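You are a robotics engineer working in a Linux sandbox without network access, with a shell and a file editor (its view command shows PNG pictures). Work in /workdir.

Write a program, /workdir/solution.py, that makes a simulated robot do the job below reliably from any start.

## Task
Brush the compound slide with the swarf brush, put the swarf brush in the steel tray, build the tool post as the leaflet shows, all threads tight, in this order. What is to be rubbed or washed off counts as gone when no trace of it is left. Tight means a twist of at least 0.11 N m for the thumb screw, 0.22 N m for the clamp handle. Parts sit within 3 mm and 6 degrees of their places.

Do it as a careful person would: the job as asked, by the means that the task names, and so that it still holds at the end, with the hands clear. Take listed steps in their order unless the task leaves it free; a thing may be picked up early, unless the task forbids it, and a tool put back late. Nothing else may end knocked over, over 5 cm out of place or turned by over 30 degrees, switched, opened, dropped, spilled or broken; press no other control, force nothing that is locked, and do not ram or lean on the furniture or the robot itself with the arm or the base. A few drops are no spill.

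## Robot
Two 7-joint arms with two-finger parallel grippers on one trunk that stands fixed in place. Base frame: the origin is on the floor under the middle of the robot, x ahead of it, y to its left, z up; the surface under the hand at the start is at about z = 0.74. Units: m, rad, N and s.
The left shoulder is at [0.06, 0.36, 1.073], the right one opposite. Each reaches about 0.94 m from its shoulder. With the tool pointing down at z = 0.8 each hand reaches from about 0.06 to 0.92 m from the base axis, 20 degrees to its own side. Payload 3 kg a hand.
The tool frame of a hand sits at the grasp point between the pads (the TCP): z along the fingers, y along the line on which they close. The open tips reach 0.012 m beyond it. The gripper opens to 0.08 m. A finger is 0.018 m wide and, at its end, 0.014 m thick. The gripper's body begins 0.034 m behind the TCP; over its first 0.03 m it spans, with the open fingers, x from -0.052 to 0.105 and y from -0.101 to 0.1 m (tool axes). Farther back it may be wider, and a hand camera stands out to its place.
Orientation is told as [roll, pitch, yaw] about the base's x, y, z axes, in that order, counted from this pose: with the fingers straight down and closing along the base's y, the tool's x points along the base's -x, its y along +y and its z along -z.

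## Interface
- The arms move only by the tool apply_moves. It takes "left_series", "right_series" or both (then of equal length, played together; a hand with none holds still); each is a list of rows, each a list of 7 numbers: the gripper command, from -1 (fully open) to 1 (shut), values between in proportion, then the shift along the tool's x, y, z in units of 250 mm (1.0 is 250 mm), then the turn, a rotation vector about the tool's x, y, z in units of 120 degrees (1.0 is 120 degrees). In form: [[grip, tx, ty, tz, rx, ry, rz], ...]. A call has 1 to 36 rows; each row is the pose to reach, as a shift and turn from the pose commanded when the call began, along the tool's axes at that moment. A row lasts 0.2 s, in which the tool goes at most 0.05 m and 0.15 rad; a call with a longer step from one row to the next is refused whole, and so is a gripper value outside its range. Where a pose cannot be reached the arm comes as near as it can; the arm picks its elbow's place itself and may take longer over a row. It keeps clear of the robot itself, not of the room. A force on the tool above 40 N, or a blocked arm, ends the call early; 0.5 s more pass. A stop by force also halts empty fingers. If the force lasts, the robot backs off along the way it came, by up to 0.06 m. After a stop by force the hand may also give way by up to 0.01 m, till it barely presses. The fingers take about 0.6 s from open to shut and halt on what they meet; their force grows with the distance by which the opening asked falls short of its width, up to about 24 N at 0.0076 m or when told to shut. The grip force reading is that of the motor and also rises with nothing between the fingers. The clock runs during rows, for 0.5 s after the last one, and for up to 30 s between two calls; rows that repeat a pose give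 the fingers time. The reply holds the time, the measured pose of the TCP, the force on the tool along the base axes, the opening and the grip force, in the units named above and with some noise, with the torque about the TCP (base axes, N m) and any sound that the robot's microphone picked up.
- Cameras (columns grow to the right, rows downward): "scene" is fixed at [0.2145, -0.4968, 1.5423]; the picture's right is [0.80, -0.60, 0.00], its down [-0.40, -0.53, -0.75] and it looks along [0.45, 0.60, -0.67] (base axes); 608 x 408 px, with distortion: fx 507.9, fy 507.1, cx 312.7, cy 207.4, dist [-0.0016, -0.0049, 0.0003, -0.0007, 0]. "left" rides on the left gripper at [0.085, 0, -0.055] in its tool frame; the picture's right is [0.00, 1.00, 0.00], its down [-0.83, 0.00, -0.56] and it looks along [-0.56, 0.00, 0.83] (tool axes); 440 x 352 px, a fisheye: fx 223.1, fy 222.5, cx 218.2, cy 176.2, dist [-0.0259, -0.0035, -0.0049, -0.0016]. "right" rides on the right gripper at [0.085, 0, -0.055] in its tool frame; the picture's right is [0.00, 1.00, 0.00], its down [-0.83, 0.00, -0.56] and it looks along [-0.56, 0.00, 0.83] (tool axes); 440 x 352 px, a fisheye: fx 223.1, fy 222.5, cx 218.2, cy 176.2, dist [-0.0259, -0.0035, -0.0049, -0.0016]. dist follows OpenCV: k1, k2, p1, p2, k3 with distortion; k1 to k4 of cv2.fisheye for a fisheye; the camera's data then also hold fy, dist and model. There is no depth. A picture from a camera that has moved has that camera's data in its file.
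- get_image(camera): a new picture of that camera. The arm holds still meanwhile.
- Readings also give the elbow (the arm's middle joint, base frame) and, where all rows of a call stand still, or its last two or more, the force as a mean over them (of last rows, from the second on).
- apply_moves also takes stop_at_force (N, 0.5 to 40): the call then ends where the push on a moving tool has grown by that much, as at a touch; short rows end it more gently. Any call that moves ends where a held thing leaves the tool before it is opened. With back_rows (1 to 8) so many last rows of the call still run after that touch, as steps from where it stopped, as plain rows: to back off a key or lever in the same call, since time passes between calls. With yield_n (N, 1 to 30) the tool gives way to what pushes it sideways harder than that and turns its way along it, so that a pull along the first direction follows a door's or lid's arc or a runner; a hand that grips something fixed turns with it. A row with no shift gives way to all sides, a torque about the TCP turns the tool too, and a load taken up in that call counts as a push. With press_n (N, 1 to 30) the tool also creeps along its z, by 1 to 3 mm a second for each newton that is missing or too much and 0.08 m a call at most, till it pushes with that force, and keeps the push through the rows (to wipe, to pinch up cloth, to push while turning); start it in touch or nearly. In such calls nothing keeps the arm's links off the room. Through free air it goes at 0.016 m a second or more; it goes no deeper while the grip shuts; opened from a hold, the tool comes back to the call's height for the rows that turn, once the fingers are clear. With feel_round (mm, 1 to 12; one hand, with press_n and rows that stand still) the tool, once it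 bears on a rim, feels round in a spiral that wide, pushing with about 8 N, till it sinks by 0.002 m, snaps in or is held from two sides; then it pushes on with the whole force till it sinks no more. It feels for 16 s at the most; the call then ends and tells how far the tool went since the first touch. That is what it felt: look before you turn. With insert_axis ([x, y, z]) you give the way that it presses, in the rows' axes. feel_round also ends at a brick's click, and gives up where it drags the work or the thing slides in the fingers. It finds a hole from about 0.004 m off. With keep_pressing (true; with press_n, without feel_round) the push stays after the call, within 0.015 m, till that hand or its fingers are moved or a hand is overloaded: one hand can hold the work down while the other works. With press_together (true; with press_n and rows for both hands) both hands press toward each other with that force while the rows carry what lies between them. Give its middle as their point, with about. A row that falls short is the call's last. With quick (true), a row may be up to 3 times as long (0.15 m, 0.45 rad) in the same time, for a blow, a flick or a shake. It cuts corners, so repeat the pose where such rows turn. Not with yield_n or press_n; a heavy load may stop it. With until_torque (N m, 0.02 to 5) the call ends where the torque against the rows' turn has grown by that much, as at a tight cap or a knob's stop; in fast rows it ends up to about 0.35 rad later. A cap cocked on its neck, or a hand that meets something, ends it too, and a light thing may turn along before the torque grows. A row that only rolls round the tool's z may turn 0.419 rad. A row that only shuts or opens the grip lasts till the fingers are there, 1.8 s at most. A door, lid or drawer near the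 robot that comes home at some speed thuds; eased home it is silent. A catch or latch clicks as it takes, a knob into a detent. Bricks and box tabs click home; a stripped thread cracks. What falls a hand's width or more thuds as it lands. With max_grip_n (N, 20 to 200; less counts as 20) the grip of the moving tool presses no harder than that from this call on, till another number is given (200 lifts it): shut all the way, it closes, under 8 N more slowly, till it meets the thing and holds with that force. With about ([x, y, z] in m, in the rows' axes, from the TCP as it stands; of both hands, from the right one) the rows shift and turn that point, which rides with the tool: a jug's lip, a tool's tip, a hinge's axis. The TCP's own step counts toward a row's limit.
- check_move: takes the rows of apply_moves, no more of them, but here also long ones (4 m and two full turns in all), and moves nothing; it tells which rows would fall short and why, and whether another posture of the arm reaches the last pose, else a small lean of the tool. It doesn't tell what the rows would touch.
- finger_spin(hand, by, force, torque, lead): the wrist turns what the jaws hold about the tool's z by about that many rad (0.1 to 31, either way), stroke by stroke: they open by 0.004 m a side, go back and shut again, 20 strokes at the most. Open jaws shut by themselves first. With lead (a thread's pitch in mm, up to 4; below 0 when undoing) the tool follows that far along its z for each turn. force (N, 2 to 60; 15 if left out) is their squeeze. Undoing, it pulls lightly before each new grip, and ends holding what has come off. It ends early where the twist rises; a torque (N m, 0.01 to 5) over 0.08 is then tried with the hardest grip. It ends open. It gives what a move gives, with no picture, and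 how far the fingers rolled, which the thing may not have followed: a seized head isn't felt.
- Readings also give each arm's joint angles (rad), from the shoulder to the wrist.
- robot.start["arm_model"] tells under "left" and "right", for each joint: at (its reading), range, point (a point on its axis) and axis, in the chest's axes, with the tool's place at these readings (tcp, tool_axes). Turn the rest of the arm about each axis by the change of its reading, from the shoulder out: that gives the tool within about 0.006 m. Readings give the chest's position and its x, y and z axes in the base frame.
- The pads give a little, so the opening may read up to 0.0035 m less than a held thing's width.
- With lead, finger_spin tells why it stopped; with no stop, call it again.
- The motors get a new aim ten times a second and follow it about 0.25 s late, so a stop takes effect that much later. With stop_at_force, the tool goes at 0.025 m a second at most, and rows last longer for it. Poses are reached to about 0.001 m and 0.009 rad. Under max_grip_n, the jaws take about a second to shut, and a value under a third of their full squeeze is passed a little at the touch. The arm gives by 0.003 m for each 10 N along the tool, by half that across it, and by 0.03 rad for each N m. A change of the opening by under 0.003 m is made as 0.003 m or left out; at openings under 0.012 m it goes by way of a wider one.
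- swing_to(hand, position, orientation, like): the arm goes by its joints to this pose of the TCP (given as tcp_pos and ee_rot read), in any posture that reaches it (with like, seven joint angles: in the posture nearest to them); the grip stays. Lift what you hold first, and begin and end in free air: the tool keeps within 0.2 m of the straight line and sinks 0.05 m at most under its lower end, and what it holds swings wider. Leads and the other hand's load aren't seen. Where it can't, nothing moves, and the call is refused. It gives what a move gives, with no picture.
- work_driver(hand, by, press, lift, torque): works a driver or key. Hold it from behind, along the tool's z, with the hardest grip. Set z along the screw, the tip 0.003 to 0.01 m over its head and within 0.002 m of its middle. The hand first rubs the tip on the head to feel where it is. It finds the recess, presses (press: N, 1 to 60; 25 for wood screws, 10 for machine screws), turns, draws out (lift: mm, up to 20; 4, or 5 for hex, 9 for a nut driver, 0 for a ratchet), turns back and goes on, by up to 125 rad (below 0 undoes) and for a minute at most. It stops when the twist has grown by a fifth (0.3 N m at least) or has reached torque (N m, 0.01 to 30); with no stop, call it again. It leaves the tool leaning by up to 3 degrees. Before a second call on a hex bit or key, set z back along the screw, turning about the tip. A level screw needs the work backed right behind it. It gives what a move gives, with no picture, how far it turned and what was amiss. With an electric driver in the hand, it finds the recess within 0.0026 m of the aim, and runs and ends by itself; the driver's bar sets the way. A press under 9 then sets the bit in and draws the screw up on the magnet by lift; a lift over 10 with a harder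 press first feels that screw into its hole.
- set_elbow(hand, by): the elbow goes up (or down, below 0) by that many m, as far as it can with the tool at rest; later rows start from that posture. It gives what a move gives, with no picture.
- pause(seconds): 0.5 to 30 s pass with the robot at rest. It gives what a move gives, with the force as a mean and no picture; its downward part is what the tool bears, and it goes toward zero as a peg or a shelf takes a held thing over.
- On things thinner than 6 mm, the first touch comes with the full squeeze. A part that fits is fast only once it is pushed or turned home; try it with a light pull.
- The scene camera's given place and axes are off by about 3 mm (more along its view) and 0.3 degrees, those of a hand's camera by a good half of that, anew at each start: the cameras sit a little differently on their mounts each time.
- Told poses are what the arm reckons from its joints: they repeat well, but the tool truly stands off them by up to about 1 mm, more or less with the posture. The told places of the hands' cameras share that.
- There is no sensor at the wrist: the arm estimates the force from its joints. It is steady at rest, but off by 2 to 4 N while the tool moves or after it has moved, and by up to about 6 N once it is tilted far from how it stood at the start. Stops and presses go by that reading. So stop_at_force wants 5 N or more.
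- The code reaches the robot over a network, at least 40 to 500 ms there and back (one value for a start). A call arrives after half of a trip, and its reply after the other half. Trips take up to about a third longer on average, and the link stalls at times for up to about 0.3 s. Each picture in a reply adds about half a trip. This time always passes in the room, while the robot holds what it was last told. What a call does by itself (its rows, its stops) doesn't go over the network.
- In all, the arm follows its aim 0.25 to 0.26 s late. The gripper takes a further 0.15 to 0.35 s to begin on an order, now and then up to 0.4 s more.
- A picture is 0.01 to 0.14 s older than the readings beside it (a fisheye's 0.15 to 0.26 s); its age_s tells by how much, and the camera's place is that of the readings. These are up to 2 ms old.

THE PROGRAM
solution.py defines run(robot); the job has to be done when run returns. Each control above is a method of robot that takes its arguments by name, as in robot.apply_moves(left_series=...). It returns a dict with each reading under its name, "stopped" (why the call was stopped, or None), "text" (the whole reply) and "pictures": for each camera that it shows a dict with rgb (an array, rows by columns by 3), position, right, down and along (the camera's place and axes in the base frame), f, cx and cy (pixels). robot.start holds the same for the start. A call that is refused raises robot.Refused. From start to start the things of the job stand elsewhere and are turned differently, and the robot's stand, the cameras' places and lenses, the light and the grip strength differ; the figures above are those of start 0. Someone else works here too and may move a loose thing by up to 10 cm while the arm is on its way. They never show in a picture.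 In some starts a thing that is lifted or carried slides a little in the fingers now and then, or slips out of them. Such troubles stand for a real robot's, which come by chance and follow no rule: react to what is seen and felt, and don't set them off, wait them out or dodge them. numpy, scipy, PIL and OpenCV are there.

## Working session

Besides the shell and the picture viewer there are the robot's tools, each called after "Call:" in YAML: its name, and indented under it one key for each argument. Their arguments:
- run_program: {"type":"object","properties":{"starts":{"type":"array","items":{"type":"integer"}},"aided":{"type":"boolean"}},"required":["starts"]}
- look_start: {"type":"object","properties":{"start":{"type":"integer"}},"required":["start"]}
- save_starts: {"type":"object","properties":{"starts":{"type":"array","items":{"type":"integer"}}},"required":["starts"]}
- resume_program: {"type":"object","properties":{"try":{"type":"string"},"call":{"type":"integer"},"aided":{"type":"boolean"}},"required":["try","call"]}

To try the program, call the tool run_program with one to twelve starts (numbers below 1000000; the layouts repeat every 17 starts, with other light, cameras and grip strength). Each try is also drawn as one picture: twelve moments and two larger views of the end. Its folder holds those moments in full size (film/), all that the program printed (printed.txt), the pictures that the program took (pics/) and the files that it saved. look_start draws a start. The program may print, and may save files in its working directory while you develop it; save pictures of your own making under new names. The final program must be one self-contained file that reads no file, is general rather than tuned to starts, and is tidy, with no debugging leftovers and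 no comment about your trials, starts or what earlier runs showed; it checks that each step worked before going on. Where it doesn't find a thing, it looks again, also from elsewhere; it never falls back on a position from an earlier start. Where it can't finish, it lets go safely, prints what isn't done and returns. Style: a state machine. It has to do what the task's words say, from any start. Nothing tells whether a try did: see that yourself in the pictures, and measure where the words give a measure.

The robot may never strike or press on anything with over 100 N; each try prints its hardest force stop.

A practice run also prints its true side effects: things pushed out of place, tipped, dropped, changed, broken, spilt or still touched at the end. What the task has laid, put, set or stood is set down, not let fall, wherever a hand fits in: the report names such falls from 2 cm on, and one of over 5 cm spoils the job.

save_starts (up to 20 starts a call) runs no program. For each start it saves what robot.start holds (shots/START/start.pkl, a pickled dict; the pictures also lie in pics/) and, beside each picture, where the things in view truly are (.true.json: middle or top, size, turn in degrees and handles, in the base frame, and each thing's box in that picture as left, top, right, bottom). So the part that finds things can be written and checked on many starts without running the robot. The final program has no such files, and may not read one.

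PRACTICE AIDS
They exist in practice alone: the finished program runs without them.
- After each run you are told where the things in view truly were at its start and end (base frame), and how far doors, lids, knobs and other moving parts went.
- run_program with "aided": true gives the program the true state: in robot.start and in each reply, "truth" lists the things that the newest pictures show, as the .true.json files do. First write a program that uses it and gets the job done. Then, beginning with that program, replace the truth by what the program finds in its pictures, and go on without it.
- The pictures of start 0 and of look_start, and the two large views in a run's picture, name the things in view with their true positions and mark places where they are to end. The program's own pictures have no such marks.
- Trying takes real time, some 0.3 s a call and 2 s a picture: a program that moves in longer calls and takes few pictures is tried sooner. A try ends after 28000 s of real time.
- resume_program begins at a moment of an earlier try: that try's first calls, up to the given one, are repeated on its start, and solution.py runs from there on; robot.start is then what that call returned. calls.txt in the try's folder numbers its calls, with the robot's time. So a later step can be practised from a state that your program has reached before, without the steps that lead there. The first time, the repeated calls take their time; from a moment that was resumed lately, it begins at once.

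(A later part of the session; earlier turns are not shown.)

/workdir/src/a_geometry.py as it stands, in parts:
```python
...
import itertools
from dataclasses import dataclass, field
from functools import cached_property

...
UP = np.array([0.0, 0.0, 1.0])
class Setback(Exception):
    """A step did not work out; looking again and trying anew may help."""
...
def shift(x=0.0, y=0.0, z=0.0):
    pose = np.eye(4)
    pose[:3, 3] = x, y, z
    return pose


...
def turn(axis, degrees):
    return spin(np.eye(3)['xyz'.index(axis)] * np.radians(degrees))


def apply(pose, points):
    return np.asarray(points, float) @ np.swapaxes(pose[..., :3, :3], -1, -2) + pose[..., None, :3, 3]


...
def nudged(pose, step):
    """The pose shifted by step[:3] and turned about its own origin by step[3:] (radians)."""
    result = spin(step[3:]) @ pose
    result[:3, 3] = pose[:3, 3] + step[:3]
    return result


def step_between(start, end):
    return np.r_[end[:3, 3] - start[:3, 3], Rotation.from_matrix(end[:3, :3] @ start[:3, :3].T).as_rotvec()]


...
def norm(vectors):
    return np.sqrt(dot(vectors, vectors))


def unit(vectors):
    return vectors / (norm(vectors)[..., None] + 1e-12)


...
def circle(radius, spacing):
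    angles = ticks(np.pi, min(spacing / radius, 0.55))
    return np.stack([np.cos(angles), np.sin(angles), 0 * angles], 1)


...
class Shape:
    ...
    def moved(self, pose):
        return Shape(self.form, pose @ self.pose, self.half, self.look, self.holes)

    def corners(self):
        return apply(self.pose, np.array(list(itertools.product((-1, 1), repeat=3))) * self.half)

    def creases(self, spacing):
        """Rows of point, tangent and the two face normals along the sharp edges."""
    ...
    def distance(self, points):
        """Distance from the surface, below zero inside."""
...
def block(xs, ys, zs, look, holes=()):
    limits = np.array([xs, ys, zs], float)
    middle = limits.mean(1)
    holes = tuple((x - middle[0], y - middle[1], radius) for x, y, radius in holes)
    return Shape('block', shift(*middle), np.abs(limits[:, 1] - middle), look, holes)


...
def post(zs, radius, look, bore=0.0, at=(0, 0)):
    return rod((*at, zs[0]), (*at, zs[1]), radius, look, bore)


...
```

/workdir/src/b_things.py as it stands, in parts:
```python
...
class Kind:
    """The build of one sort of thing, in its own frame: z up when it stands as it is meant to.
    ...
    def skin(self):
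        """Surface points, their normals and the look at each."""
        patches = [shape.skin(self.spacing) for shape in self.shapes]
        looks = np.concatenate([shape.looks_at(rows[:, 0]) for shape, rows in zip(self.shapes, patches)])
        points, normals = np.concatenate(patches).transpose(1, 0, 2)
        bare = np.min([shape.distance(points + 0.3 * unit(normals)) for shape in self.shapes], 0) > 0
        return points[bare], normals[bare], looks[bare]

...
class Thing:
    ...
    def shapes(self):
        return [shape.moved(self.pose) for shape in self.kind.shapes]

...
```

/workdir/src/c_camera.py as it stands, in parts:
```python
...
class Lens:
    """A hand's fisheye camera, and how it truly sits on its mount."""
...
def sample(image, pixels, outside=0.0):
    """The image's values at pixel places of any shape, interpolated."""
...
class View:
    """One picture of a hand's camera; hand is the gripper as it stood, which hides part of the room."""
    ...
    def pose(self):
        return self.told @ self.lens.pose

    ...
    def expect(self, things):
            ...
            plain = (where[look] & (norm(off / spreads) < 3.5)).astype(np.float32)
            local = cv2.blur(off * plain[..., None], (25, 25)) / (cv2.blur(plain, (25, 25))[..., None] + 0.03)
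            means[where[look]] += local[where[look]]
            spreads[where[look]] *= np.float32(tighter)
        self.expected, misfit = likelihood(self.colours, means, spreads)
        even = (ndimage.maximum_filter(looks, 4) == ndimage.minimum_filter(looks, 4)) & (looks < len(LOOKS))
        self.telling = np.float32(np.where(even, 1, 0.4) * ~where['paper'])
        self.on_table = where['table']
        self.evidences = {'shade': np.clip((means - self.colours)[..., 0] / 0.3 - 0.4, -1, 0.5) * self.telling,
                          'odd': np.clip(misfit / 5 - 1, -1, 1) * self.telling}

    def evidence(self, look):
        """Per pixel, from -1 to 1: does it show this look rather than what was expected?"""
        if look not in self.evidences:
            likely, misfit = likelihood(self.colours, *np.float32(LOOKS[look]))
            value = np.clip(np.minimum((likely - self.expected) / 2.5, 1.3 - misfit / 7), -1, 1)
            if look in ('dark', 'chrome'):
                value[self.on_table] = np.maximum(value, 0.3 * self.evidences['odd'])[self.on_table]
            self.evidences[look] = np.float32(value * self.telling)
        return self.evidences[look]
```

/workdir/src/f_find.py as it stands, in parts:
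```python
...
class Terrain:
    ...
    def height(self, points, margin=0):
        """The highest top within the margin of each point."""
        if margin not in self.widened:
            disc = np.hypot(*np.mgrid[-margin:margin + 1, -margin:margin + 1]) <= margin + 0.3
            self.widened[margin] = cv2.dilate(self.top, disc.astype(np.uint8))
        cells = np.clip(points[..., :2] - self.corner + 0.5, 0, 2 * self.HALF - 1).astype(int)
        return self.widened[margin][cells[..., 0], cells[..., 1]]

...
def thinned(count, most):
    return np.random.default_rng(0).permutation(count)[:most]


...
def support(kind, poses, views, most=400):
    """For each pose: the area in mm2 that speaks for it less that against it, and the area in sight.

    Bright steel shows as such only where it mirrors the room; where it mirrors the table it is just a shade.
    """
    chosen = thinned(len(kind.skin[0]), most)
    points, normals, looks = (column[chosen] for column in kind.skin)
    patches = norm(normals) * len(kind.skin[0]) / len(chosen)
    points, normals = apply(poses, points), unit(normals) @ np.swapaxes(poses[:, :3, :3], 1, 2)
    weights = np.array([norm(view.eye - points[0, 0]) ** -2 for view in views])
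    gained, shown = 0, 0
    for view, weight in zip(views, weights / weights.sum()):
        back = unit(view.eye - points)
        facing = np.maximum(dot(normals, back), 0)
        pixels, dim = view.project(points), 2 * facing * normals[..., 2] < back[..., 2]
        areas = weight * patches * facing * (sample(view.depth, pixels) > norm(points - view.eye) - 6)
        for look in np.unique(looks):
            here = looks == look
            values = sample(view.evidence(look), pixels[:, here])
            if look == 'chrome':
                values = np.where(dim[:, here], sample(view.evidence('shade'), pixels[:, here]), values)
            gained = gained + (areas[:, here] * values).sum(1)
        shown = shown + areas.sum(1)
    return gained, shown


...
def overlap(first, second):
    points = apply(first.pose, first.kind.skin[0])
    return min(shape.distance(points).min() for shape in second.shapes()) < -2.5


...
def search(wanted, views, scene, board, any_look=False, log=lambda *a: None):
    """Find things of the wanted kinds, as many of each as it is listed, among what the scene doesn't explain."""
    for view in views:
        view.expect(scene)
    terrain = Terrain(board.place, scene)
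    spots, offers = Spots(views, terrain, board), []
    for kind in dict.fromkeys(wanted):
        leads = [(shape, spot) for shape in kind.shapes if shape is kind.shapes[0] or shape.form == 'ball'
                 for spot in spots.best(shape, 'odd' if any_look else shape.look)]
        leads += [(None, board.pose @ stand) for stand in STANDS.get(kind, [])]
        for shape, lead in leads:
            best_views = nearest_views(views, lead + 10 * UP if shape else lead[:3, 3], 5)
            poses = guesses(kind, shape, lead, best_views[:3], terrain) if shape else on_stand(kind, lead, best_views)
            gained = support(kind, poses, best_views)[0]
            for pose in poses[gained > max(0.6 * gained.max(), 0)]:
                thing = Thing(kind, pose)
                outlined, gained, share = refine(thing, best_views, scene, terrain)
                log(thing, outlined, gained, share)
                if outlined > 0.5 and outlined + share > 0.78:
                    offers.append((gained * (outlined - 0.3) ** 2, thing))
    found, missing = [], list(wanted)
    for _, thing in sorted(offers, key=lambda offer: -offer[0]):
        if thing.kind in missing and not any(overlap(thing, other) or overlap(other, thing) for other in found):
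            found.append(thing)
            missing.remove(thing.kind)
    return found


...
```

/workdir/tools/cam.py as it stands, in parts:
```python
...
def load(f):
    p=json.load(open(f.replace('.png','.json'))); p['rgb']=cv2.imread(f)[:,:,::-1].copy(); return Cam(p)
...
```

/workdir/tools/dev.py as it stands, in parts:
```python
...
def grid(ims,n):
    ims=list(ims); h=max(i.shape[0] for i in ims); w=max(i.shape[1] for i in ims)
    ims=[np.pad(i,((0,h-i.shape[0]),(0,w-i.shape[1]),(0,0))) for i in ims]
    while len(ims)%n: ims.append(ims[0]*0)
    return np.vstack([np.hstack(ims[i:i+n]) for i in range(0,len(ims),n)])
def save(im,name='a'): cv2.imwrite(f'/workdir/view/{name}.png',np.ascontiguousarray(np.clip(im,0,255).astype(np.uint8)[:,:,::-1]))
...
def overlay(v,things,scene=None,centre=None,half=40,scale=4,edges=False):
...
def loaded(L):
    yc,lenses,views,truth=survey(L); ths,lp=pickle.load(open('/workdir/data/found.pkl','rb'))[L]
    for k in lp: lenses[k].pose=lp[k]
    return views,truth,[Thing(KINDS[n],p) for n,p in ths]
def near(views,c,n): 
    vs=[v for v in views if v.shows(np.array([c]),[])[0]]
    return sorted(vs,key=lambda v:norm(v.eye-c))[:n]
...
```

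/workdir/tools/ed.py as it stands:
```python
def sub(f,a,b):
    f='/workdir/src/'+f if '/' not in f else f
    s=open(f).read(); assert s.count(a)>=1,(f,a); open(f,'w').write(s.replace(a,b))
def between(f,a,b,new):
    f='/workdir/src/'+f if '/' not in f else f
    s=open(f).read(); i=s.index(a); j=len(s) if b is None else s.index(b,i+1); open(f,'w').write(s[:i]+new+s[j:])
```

View /workdir/view/a.png

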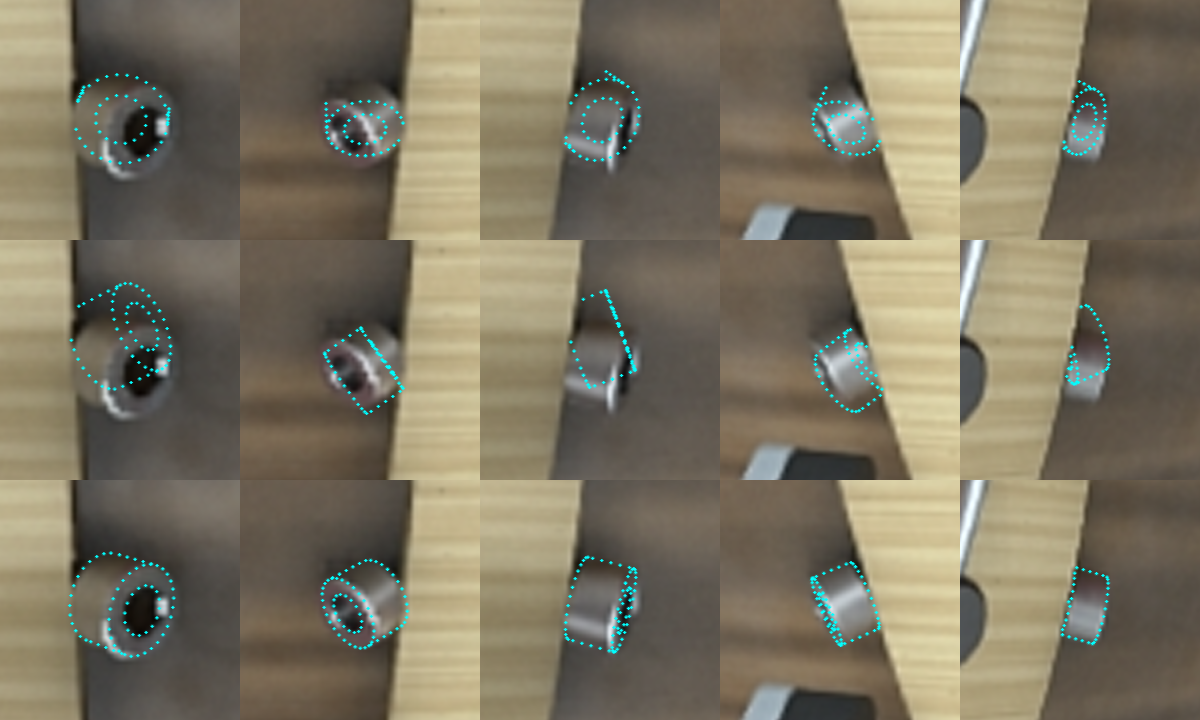

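```bash
cd /workdir; python - <<'E'
exec(open('/workdir/tools/ed.py').read())
sub('f_find.py',"sample(view.evidence('shade'), pixels[:, here]), values)","sample(view.evidence('mirror'), pixels[:, here]), values)")
sub('f_find.py',"where it mirrors the table it is just a shade.","where it mirrors the table it hardly stands out.")
between('c_camera.py',"        self.evidences = {","\n    def evidence",'''        shade, odd = np.clip((means - self.colours)[..., 0] / 0.3 - 0.4, -1, 0.5), np.clip(misfit / 5 - 1, -1, 1)
        mirror = np.maximum(np.maximum(shade, 0.3 * odd), np.where(self.on_table, 0, -0.3))
        self.evidences = {look: np.float32(value * self.telling)
                          for look, value in (('shade', shade), ('odd', odd), ('mirror', mirror))}
''')
sub('f_find.py',"outlined > 0.5 and outlined + share > 0.78:","outlined > 0.5 and share > 0 and outlined + 0.5 * share > 0.67:")
sub('f_find.py',"offers.append((gained * (outlined","offers.append((gained / share * (share + 0.2) * (outlined")
sub('f_find.py',"gained > max(0.6 * gained.max(), 0)","gained > max(0.5 * gained.max(), 0)")
E
export OMP_NUM_THREADS=1 OPENBLAS_NUM_THREADS=1; time python /tmp/t6.py | cut -c1-420 | grep -v '^L[0-9]* [0-9]*s$' | grep -E '^L|screw|pin|collar|second'
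```

```text
L1 18s | index pin [-241.1  252.7  -19.2] 67 (tilt 0) [ 0.65 41.35  0.32]
L4 19s | thumb screw [-0.5  1.   0.4] 7 (tilt 80) [  0.69 229.49   0.55]
L6 21s | blue tool [ 0.1 -3.3  0.5] 2 (tilt 0) [  0.53 772.3    0.6 ]
L9 23s | index pin [ -6.3 457.   -6.4] 90 (tilt 0) [ 0.81 47.78  0.33]
spacing collar  17 med [-0.  -0.  -0.2  0. ] mad [0.5 0.3 0.  0. ] min [0.65, 121.54, 0.28] med [0.82, 291.36, 0.58]
thumb screw     68 med [0.  0.2 0.  0.2] mad [0.6 0.7 0.  0. ] min [0.63, 153.45, 0.38] med [0.75, 260.12, 0.6]
index pin       17 med [-0.2  0.1  0.5  0. ] mad [0.9 0.6 0.  0. ] min [0.59, 32.15, 0.3] med [0.69, 52.47, 0.48]
real	3m18.995s
user	5m54.210s
sys	0m0.732s
```

```bash
cd /workdir; cat > /tmp/v6.py <<'E'
exec(open('/workdir/tools/dev.py').read())
ims=[]
for L in (1,9):
    views,truth,scene=loaded(L); t=[t for t in scene if t.kind is PIN][0]; print(t.place-scene[0].place)
    ims+=[overlay(v,[t],scene,t.place,30,4) for v in near(views,t.place,5)]
save(grid(ims,5))
E
python /tmp/v6.py
```

```text
[-150.39  117.3    -9.24]
[ 92.26 119.4    3.58]
```

View /workdir/view/a.png

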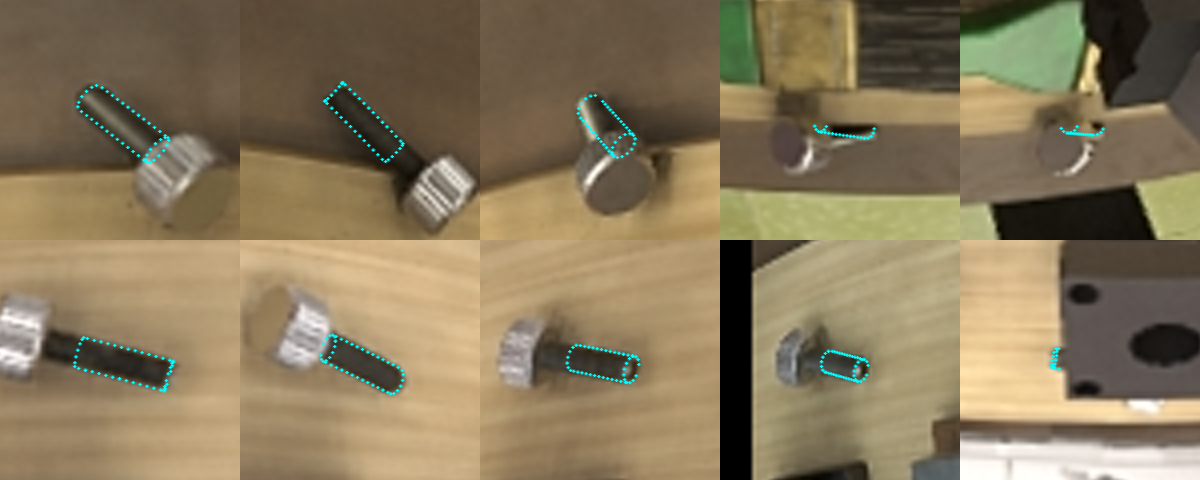

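```bash
cd /workdir; python - <<'E'
exec(open('/workdir/tools/ed.py').read())
between('f_find.py',"def overlap(","def on_stand",'''def overlap(first, second):
    points = np.vstack([apply(first.pose, first.kind.skin[0]), [shape.pose[:3, 3] for shape in first.shapes()]])
    return min(shape.distance(points).min() for shape in second.shapes()) < -2


''')
E
export OMP_NUM_THREADS=1 OPENBLAS_NUM_THREADS=1; time python /tmp/t6.py | cut -c1-420 | grep -v '^L[0-9]* [0-9]*s$' | grep -E '^L|screw|pin|collar|second'
```

```text
L4 20s | thumb screw [-0.5  1.   0.4] 7 (tilt 80) [  0.69 229.49   0.55]
L6 19s | blue tool [ 0.1 -3.3  0.5] 2 (tilt 0) [  0.53 772.3    0.6 ]
spacing collar  17 med [-0.  -0.  -0.2  0. ] mad [0.5 0.3 0.  0. ] min [0.65, 121.54, 0.28] med [0.82, 291.36, 0.58]
thumb screw     68 med [0.  0.1 0.  0.2] mad [0.6 0.7 0.  0. ] min [0.53, 135.36, 0.33] med [0.71, 243.27, 0.57]
index pin       17 med [-0.2 -0.1  0.5  0. ] mad [0.8 0.6 0.  0. ] min [0.59, 32.15, 0.3] med [0.69, 52.47, 0.49]
real	2m59.576s
user	5m40.267s
sys	0m0.991s
```

```bash
cd /workdir; python - <<'E'
import pickle,json
s=pickle.load(open('shots/0/start.pkl','rb'))
for k in('left','right'):
    m=s['arm_model'][k]; print(k,{a:b for a,b in m.items() if a!='joints'})
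    for j in m.get('joints',[]): print('  ',j)
print([k for k in s['arm_model']]); print(s['text'][-300:])
E
ls runs | tail -3; tail -5 runs/016_start0/calls.txt | cut -c1-300
```

```text
left {'at': [0.09652, -0.10507, 0.04765, 1.95756, 0.00541, 1.28788, 0.1419], 'range': [[-2.86234, 2.86234], [-1.72788, 1.72788], [-2.86234, 2.86234], [0.10472, 3.03687], [-2.86234, 2.86234], [-0.57596, 3.12414], [-3.64774, 2.07694]], 'point': [[0.06, 0.36, 0.0], [0.06, 0.36, 0.0], [0.027, 0.3632, 0.3143], [0.1082, 0.3514, 0.3229], [0.496, 0.2954, 0.2954], [0.496, 0.2954, 0.2954], [0.5832, 0.2828, 0.1885]], 'axis': [[0.0, 0.0, -1.0], [0.0964, 0.9953, 0.0], [0.1044, -0.0101, -0.9945], [0.1434, 0.9897, 0.005], [-0.9508, 0.1363, 0.2781], [0.1419, 0.9899, -0.0001], [-0.0011, 0.0003, 1.0]], 'slides': [False, False, False, False, False, False, False], 'tcp': [0.5833, 0.2828, 0.0885], 'tool_axes': [[-1.0, 0.0005, -0.0011], [0.0005, 1.0, -0.0003], [0.0011, -0.0003, -1.0]]}
right {'at': [0.38275, -0.01414, 0.08343, 1.70693, 0.00122, 1.4488, 0.4653], 'range': [[-2.86234, 2.86234], [-1.72788, 1.72788], [-2.86234, 2.86234], [0.10472, 3.03687], [-2.86234, 2.86234], [-0.57596, 3.12414], [-3.64774, 2.07694]], 'point': [[0.06, -0.36, 0.0], [0.06, -0.36, 0.0], [0.0558, -0.3617, 0.316], [0.1295, -0.3246, 0.3171], [0.4789, -0.1487, 0.3523], [0.4789, -0.1487, 0.3523], [0.5576, -0.1092, 0.2453]], 'axis': [[0.0, 0.0, 1.0], [-0.3735, 0.9276, 0.0], [-0.0132, -0.0053, 0.9999], [-0.4495, 0.8933, -0.0012], [0.8867, 0.446, -0.1217], [-0.4494, 0.8933, 0.0], [0.0001, 0.0001, -1.0]], 'slides': [False, False, False, False, False, False, False], 'tcp': [0.5576, -0.1092, 0.1453], 'tool_axes': [[-1.0, -0.0008, -0.0001], [-0.0008, 1.0, 0.0001], [0.0001, 0.0001, -1.0]]}
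['left', 'right']
ht_wrist_torque: [-0.01, 0.0, 0.0]
right_opening: 0.08
right_finger_force: 0.1
right_joint angles: [0.382, -0.014, 0.084, 1.707, 0.002, 1.449, 0.466]
right_elbow: [0.1292, -0.3249, 1.3899]
chest position: [0.0001, -0.0001, 1.073]
chest axes: [[1.0, -0.0004, 0.0], [0.0004, 1.0, 0.0], [0.0, 0.0, 1.0]]
019_start31
019_start32
019_start33
291 747.6 s apply_moves
292 749.0 s apply_moves
293 750.7 s apply_moves
294 752.1 s apply_moves
295 752.3 s get_image
```

```bash
cd /workdir; cat > src/e_hand.py <<'E'


# ---------------------------------------------------------------- the gripper

WIDE_OPEN = 80.0
PAD_MIDDLE, PAD_HALF = np.array([0, 0, 2.9]), np.array([8.5, 0, 8.5])
BACK_OFF = 28


def finger_shapes(opening):
    shapes, inner = [], opening / 2
    for side in (-1, 1):
        slant = block((-9, 9), (-6, 6), (-15, 15), 'hand').moved(shift(0, side * (inner + 14), -14) @ turn('x', 35 * side))
        shapes += [block((-9, 9), (side * inner, side * (inner + 14)), (-9, 12.2), 'hand'), slant,
                   block((-10, 10), (side * (inner + 10), side * (inner + 27)), (-34, -24), 'hand')]
    return shapes


HOUSING = [block((-20.5, 20.5), (-101, 101), (-107, -34), 'hand'), block((-52, -20), (-15, 15), (-78, -45), 'hand')]
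BODY = Kind('hand', HOUSING + [
    block((-14, 14), (-15, 15), (-28, 0), 'hand').moved(shift(85, 0, -52) @ turn('y', -34) @ shift(6, 0, -6)),
    block((-30, 30), (-12, 12), (-10, 0), 'hand').moved(shift(52, 0, -77) @ turn('y', -19)),
    post((-150, -109), 90, 'hand')], 10)
PADS = Kind('pads', [block((-8.6, 8.6), (40.3 * side, 49.4 * side), (-6.2, 9.4), 'hand') for side in (-1, 1)], 2)


def hand_kind(opening):
    """What a hand's own camera sees of it, in its tool frame."""
    return Kind('hand', HOUSING + finger_shapes(opening))


def swept(kind, spacing):
    """Points round the room that a part of the hand needs to come in along the tool's z."""
    points = np.vstack([kind.skin[0], kind.creases[:, 0]])
    points = np.vstack([points - back * UP for back in np.linspace(0, BACK_OFF, 4)])
    return points[np.unique(np.round(points / spacing), axis=0, return_index=True)[1]]


@cache
def finger_points(opening):
    shapes = finger_shapes(opening)
    return np.vstack([np.concatenate([shape.creases(3.5)[:, 0] for shape in shapes[::3]]),
                      *(shape.corners() - back * UP for shape in shapes for back in (0, 7, 14, 21, BACK_OFF)),
                      *(shape.skin(6)[:, 0] for shape in shapes)])


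BODY_POINTS = swept(BODY, 12)
E
sed -i 's/from functools import cached_property/from functools import cache, cached_property/; s/from dataclasses import dataclass, field/from dataclasses import dataclass/' src/a_geometry.py
cat > /tmp/t10.py <<'E'
exec(open('/workdir/tools/dev.py').read())
print(len(BODY_POINTS),len(finger_points(20)))
for s in BODY.shapes[2:4]: print(s.corners()[[0,1,4,5]].round(0)[:,[0,2]].tolist())
E
python /tmp/t10.py; ls runs/005_start0/film | head -20; ls runs/016_start0/pics | tail -8
```

```text
1896 672
[[97.0, -85.0], [82.0, -61.0], [121.0, -69.0], [105.0, -46.0]]
[[27.0, -96.0], [24.0, -87.0], [84.0, -77.0], [80.0, -67.0]]
00_0s.png
01_11s.png
02_16s.png
03_28s.png
04_40s.png
05_46s.png
06_59s.png
07_64s.png
08_77s.png
09_89s.png
10_94s.png
11_101s.png
255_left.json
255_left.png
259_left.json
259_left.png
269_left.json
269_left.png
341_left.json
341_left.png
```

```bash
cd /workdir; cat > src/e_hand.py <<'E'


# ---------------------------------------------------------------- the gripper, in its tool frame

WIDE_OPEN = 80.0
BACK_OFF = 28
PAD_MIDDLE, PAD_HALF = np.array([0, 2.9]), np.array([8.5, 8.5])
PADS = Kind('pads', [block((-8.6, 8.6), (40.3 * side, 49.4 * side), (-6.2, 9.4), 'hand') for side in (-1, 1)], 2)
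HOUSING = [block((-20.5, 20.5), (-101, 101), (-107, -34), 'hand'), block((-52, -20), (-15, 15), (-78, -45), 'hand')]
CAMERA = block((-13, 13), (-15, 15), (-28, 0), 'hand').moved(shift(85, 0, -55) @ turn('y', -34))
BODY = Kind('hand', HOUSING + [
    CAMERA, CAMERA.moved(shift(z=-BACK_OFF)), post((-125, -109), 90, 'hand'),
    block((-30, 30), (-12, 12), (-10, 0), 'hand').moved(shift(52, 0, -77) @ turn('y', -19))], 11)
BODY_POINTS = np.vstack([BODY.skin[0][BODY.skin[1][:, 2] > -1], BODY.creases[BODY.creases[:, 2:, 2].max(1) > 0.5, 0]])


def hand_kind(opening):
    """What a hand's own camera sees of it."""
    shapes, inner = list(HOUSING), opening / 2
    for side in (-1, 1):
        slant = block((-9, 9), (-6, 6), (-15, 15), 'hand').moved(shift(0, side * (inner + 14), -14) @ turn('x', 35 * side))
        shapes += [block((-9, 9), (side * inner, side * (inner + 14)), (-9, 12.2), 'hand'), slant,
                   block((-10, 10), (side * (inner + 10), side * (inner + 27)), (-34, -24), 'hand')]
    return Kind('hand', shapes)


def finger_points(shut, opened):
    """Points round the room that the fingers need to come in along z and to go between two openings."""
    inner, outer = shut / 2 + 1, opened / 2 + 14
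    profile = [(y, 12.2) for y in np.linspace(inner, outer, 5)] + [(inner, z) for z in (4, -4, -12, -23)]
    profile += [(outer + wider, z) for wider, z in ((0, 6), (0, -1), (4, -8), (9, -15), (13, -23), (13, -30))]
    return np.array([(x, y * side, z) for x in (-9, -3, 3, 9) for y, z in profile for side in (-1, 1)])
E
cat > src/g_arm.py <<'E'


# ---------------------------------------------------------------- the arms

def pose_of(position, axes):
    pose = shift(*np.array(position) * 1000)
    pose[:3, :3] = Rotation.from_matrix(np.transpose(axes)).as_matrix()
    return pose


class Chain:
    """An arm's joints, to tell beforehand what it reaches and where its wrist will be."""

    def __init__(self, model, chest):
        self.at, (self.low, self.high) = np.array(model['at']), np.array(model['range']).T
        self.points = apply(chest, np.array(model['point']) * 1000)
        self.axes = unit(np.array(model['axis'])) @ chest[:3, :3].T
        self.tool = chest @ pose_of(model['tcp'], model['tool_axes'])

    def forward(self, joints):
        """For each row of joint angles: the tool's pose, and the points and axes of the joints."""
        turned, moved, points, axes = np.tile(np.eye(3), (len(joints), 1, 1)), 0, [], []
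        for point, axis, angle in zip(self.points, self.axes, (joints - self.at).T[:, :, None, None]):
            points.append(turned @ point + moved)
            axes.append(turned @ axis)
            cross = np.cross(np.eye(3), axis)
            turned = turned @ (np.eye(3) + np.sin(angle) * cross + (1 - np.cos(angle)) * (cross @ cross))
            moved = points[-1] - turned @ point
        poses = np.tile(np.eye(4), (len(joints), 1, 1))
        poses[:, :3, :3], poses[:, :3, 3] = turned, moved
        return poses @ self.tool, np.stack(points, 1), np.stack(axes, 1)

    def solve(self, poses):
        """Joint angles with the elbow up for each pose, and their strain: 0 at ease, infinite out of reach."""
        def bearing(vectors):
            return np.arctan2(vectors[..., 1], vectors[..., 0])

        joints, middle = np.tile(self.at * (1, 0, 0, 0, 0, 1, 1) + (0, 0.6, 0, 1.3, 0, 0, 0), (len(poses), 1)), self.high[6] - np.pi
        swing = bearing(poses[:, :3, 3] - self.points[0]) - bearing(self.tool[:3, 3] - self.points[0])
        joints[:, 0] += swing * self.axes[0, 2]
        roll = np.arctan2(poses[:, 1, 0] + poses[:, 0, 1], poses[:, 0, 0] - poses[:, 1, 1]) - bearing(self.tool[:3, 0])
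        joints[:, 6] += (roll - swing) * self.axes[6, 2]
        for _ in range(14):
            reached, points, axes = self.forward(joints)
            error = np.c_[(poses - reached)[:, :3, 3] / 300, np.cross(reached[:, :3, :3], poses[:, :3, :3], axis=1).sum(2) / 2]
            slopes = np.dstack([np.cross(axes, reached[:, None, :3, 3] - points) / 300, axes])
            slopes[:, 2] = 0
            step = np.linalg.solve(slopes @ np.swapaxes(slopes, 1, 2) + 3e-4 * np.eye(7), slopes @ error[..., None])[..., 0]
            joints += step / np.maximum(np.abs(step).max(1, keepdims=True) / 0.5, 1)
            joints[:, 3] = np.maximum(joints[:, 3], 0.58)
        middle = (self.low[6] + self.high[6]) / 2
        joints[:, 6] = (joints[:, 6] - middle + np.pi) % (2 * np.pi) + middle - np.pi
        room = np.minimum(joints - self.low, self.high - joints).min(1)
        strain = np.maximum(0.6 - room, 0) * 1.5 + np.maximum(0.95 - joints[:, 3], 0) * 5
        return joints, np.where((norm(error) < 0.002) & (room > 0.15), strain, np.inf)

    def wrist_points(self, joints):
        """Points round the underside of the wrist and the forearm."""
        _, points, _ = self.forward(joints)
        elbow, wrist, flange = points[:, 3], points[:, 4], points[:, 6]
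        tool_way = unit(self.forward(joints)[0][:, :3, 3] - flange)
        middles = np.stack([flange - 107 * tool_way, wrist, 0.75 * wrist + 0.25 * elbow, (wrist + elbow) / 2], 1)
        shell = np.vstack([-UP] + [circle(1, 0.55) * np.sin(slope) - UP * np.cos(slope) for slope in (0.6, 1.1)])
        return (middles[:, :, None] + 62 * shell).reshape(len(joints), -1, 3)


def between(start, end, stride, swing):
    """Poses after start up to end, at most so many mm and radians apart."""
    step = step_between(start, end)
    count = int(max(norm(step[:3]) / stride, norm(step[3:]) / swing)) + 1
    return [nudged(start, step * (i + 1) / count) for i in range(count)]


class Arm:
    """One arm with its readings, its camera and the thing that it holds."""

    def __init__(self, robot, side):
        self.robot, self.side, start = robot, side, robot.start
        self.chain = Chain(start['arm_model'][side], pose_of(start['chest position'], start['chest axes']))
        self.lens = Lens(start['pictures'][side])
        self.offset = np.eye(4)
        self.load = self.hold = None
        self.read(start)
        self.asked = self.opening

    def read(self, reply):
        position, angles, self.joints, self.force, self.torque, opening = (
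            np.array(reply[f'{self.side}_{name}'])
            for name in ('tcp_pos', 'ee_rot', 'joint angles', 'force', 'wrist_torque', 'opening'))
        self.told = pose_of(position, (Rotation.from_euler('xyz', angles).as_matrix() * (-1, 1, -1)).T)
        self.opening, self.stopped, self.text = float(opening) * 1000, reply['stopped'], reply['text']
        if self.load:
            self.load.pose = self.pose @ self.hold

    @property
    def pose(self):
        """Where the fingers truly are."""
        return self.told @ self.offset

    def view(self, picture=None):
        picture = picture or self.robot.get_image(camera=self.side)['pictures'][self.side]
        return View(picture, self.lens, Thing(hand_kind(self.opening), self.pose))

    def play(self, poses, **options):
        """Go through the poses, one to a row; tell whether nothing stopped the arm."""
        poses = list(poses)
        while poses:
            rows = []
            while poses and len(rows) < 36:
                step = step_between(np.eye(4), inv(self.told) @ poses[0] @ inv(self.offset))
                if rows and norm(step[3:]) > 2.9:
                    break
                rows.append([1 - 2 * self.asked / WIDE_OPEN, *step[:3] / 250, *step[3:] / np.radians(120)])
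                poses.pop(0)
            self.read(self.robot.apply_moves(**{f'{self.side}_series': np.array(rows).tolist()}, **options))
            if self.stopped or 'out of reach' in self.text:
                return False
        return True

    def glide(self, *corners, stride=35, swing=0.12, **options):
        """Go straight from corner to corner and come to rest; tell whether nothing stopped the arm."""
        poses = [self.pose]
        for corner in corners:
            poses += between(poses[-1], corner, stride, swing) + [corner]
        return self.play(poses[1:] + poses[-1:], **options)

    def move(self, *corners, **options):
        if not self.glide(*corners, **options):
            raise Setback(f'the {self.side} arm was held up: {self.stopped or "out of reach"}')

    def rest(self, rows=3, **options):
        return self.play([self.pose] * rows, **options)

    def set_opening(self, opening):
        self.asked = float(np.clip(opening, 0, WIDE_OPEN))
        self.rest(2)

    def points(self):
        """Points all round the hand and its load, in the tool frame."""
        points = [BODY_POINTS, finger_points(min(self.opening, self.asked), max(self.opening, self.asked))]
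        if self.load:
            points.append(apply(self.hold, self.load.kind.skin[0][thinned(len(self.load.kind.skin[0]), 200)]))
        return np.vstack(points)

    def clear_heights(self, poses, terrain):
        """The height for each pose from which on hand and load pass well over everything."""
        points = apply(poses, self.points())
        return poses[..., 2, 3] + (terrain.height(points, 12) - points[..., 2]).max(-1) + 14

    def raised(self, pose, terrain, least=0):
        """The pose raised by the least given, and further if it takes that to be clear of everything."""
        return shift(z=max(self.clear_heights(pose, terrain) - pose[2, 3], least)) @ pose

    def travel(self, goal, terrain):
        """Up, over and down to the goal, turning the way round that the joints allow."""
        (joints,), _ = self.chain.solve(goal[None])
        shares = np.linspace(0, 1, 61)[:, None]
        path = self.chain.forward(self.joints + shares * (joints - self.joints))[0]
        path[:, :3, 3] = self.pose[:3, 3] + shares * (goal - self.pose)[:3, 3]
        path[0], path[-1] = self.pose, goal
        path[:, 2, 3] = np.maximum(path[:, 2, 3], self.clear_heights(path, terrain).max())
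        steps = np.array([step_between(*pair) for pair in zip(path, path[1:])])
        rows = np.r_[0, np.maximum(norm(steps[:, :3]) / 40, norm(steps[:, 3:]) / 0.13).cumsum()]
        marks = np.interp(np.linspace(0, rows[-1], int(rows[-1]) + 2)[1:], rows, np.arange(61)).clip(0, 59.999)
        over = [nudged(path[int(mark)], steps[int(mark)] * (mark % 1)) for mark in marks]
        up, down = between(self.pose, path[0], 25, 0.12), between(path[-1], goal, 30, 0.12)
        if not self.play(up + up[-1:] + over + over[-1:] + down + [goal] * 2):
            raise Setback(f'the {self.side} arm was held up: {self.stopped or "out of reach"}')
E
cat > /tmp/t10.py <<'E'
exec(open('/workdir/tools/dev.py').read())
print(len(BODY_POINTS),len(finger_points(20,26)))
s=pickle.load(open('shots/0/start.pkl','rb'))
DOWN=turn('y',180)
for side,sg in(('left',1),('right',-1)):
    c=Chain(s['arm_model'][side],pose_of(s['chest position'],s['chest axes']))
    for tilt in(0,10,20,30,40,60):
        P=np.array([shift(x,360*sg,780)@turn('y',-tilt)@DOWN for x in range(700,1000,2)]); t=time.time(); q,st=c.solve(P); ok=np.isfinite(st)
        print(side,tilt,P[ok,0,3].min()-60,P[ok,0,3].max()-60,ok.sum(),q[ok][-1],round(time.time()-t,3))
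    P=np.array([shift(770,100,800)@turn('z',a)@DOWN for a in range(-180,180,15)]); q,st=c.solve(P); print(q[:,6],st)
    rng=np.random.default_rng(0); q0=rng.uniform([-1,0,0,.7,-1.3,.7,-3.4],[1,1,0,2.2,1.3,2.9,1.8],(3000,7)); P=c.forward(q0)[0]; k=(P[:,2,2]<-0.35)&(P[:,2,3]>740)&(P[:,2,3]<1000); t=time.time(); q,st=c.solve(P[k]); print(k.sum(),np.isfinite(st).mean(),(abs(q-q0[k]).max(1)<0.05).mean(),time.time()-t)
E
python /tmp/t10.py
```

```text
896 120
left 0 640.0 800.0 81 [-0.    1.35  0.    0.63  0.    1.16 -0.  ] 0.009
left 10 640.0 832.0 97 [-0.    1.37  0.    0.64  0.    0.96 -0.  ] 0.009
left 20 640.0 860.0 111 [-0.    1.43  0.    0.6   0.    0.77 -0.  ] 0.009
left 30 640.0 880.0 121 [-0.    1.46  0.    0.61  0.    0.55 -0.  ] 0.009
left 40 670.0 892.0 112 [-0.    1.5   0.    0.62  0.    0.32 -0.  ] 0.009
left 60 842.0 886.0 23 [-0.    1.56  0.    0.72 -0.   -0.18  0.  ] 0.01
[-2.79 -2.53 -2.27 -2.01 -1.74 -1.48 -1.22 -0.96 -0.7  -0.43 -0.17  0.09  0.35  0.61  0.87  1.14  1.4   1.66  1.92  2.18 -3.84 -3.58 -3.31 -3.05] [0.   0.   0.   0.   0.   0.   0.   0.   0.   0.   0.   0.   0.   0.   0.   0.   0.   0.27 0.67  inf  inf  inf 0.4  0.01]
442 1.0 1.0 0.022784948348999023
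right 0 640.0 800.0 81 [ 0.    1.35  0.    0.62 -0.    1.17  0.  ] 0.011
right 10 640.0 832.0 97 [ 0.    1.37  0.    0.63 -0.    0.97  0.  ] 0.011
right 20 640.0 860.0 111 [ 0.    1.43  0.    0.58 -0.    0.78  0.  ] 0.013
right 30 640.0 880.0 121 [ 0.    1.47  0.    0.6  -0.    0.56  0.  ] 0.014
right 40 670.0 892.0 112 [ 0.    1.51  0.    0.61 -0.    0.33  0.  ] 0.015
right 60 842.0 886.0 23 [ 0.    1.56  0.    0.71  0.   -0.18 -0.  ] 0.011
[-2.57 -2.83 -3.09 -3.35 -3.61 -3.88  2.15  1.88  1.62  1.36  1.1   0.84  0.58  0.31  0.05 -0.21 -0.47 -0.73 -1.   -1.26 -1.52 -1.78 -2.04 -2.3 ] [inf inf inf inf inf inf inf inf inf inf inf inf inf inf inf inf inf inf inf inf inf inf inf inf]
441 1.0 1.0 0.023745059967041016
```

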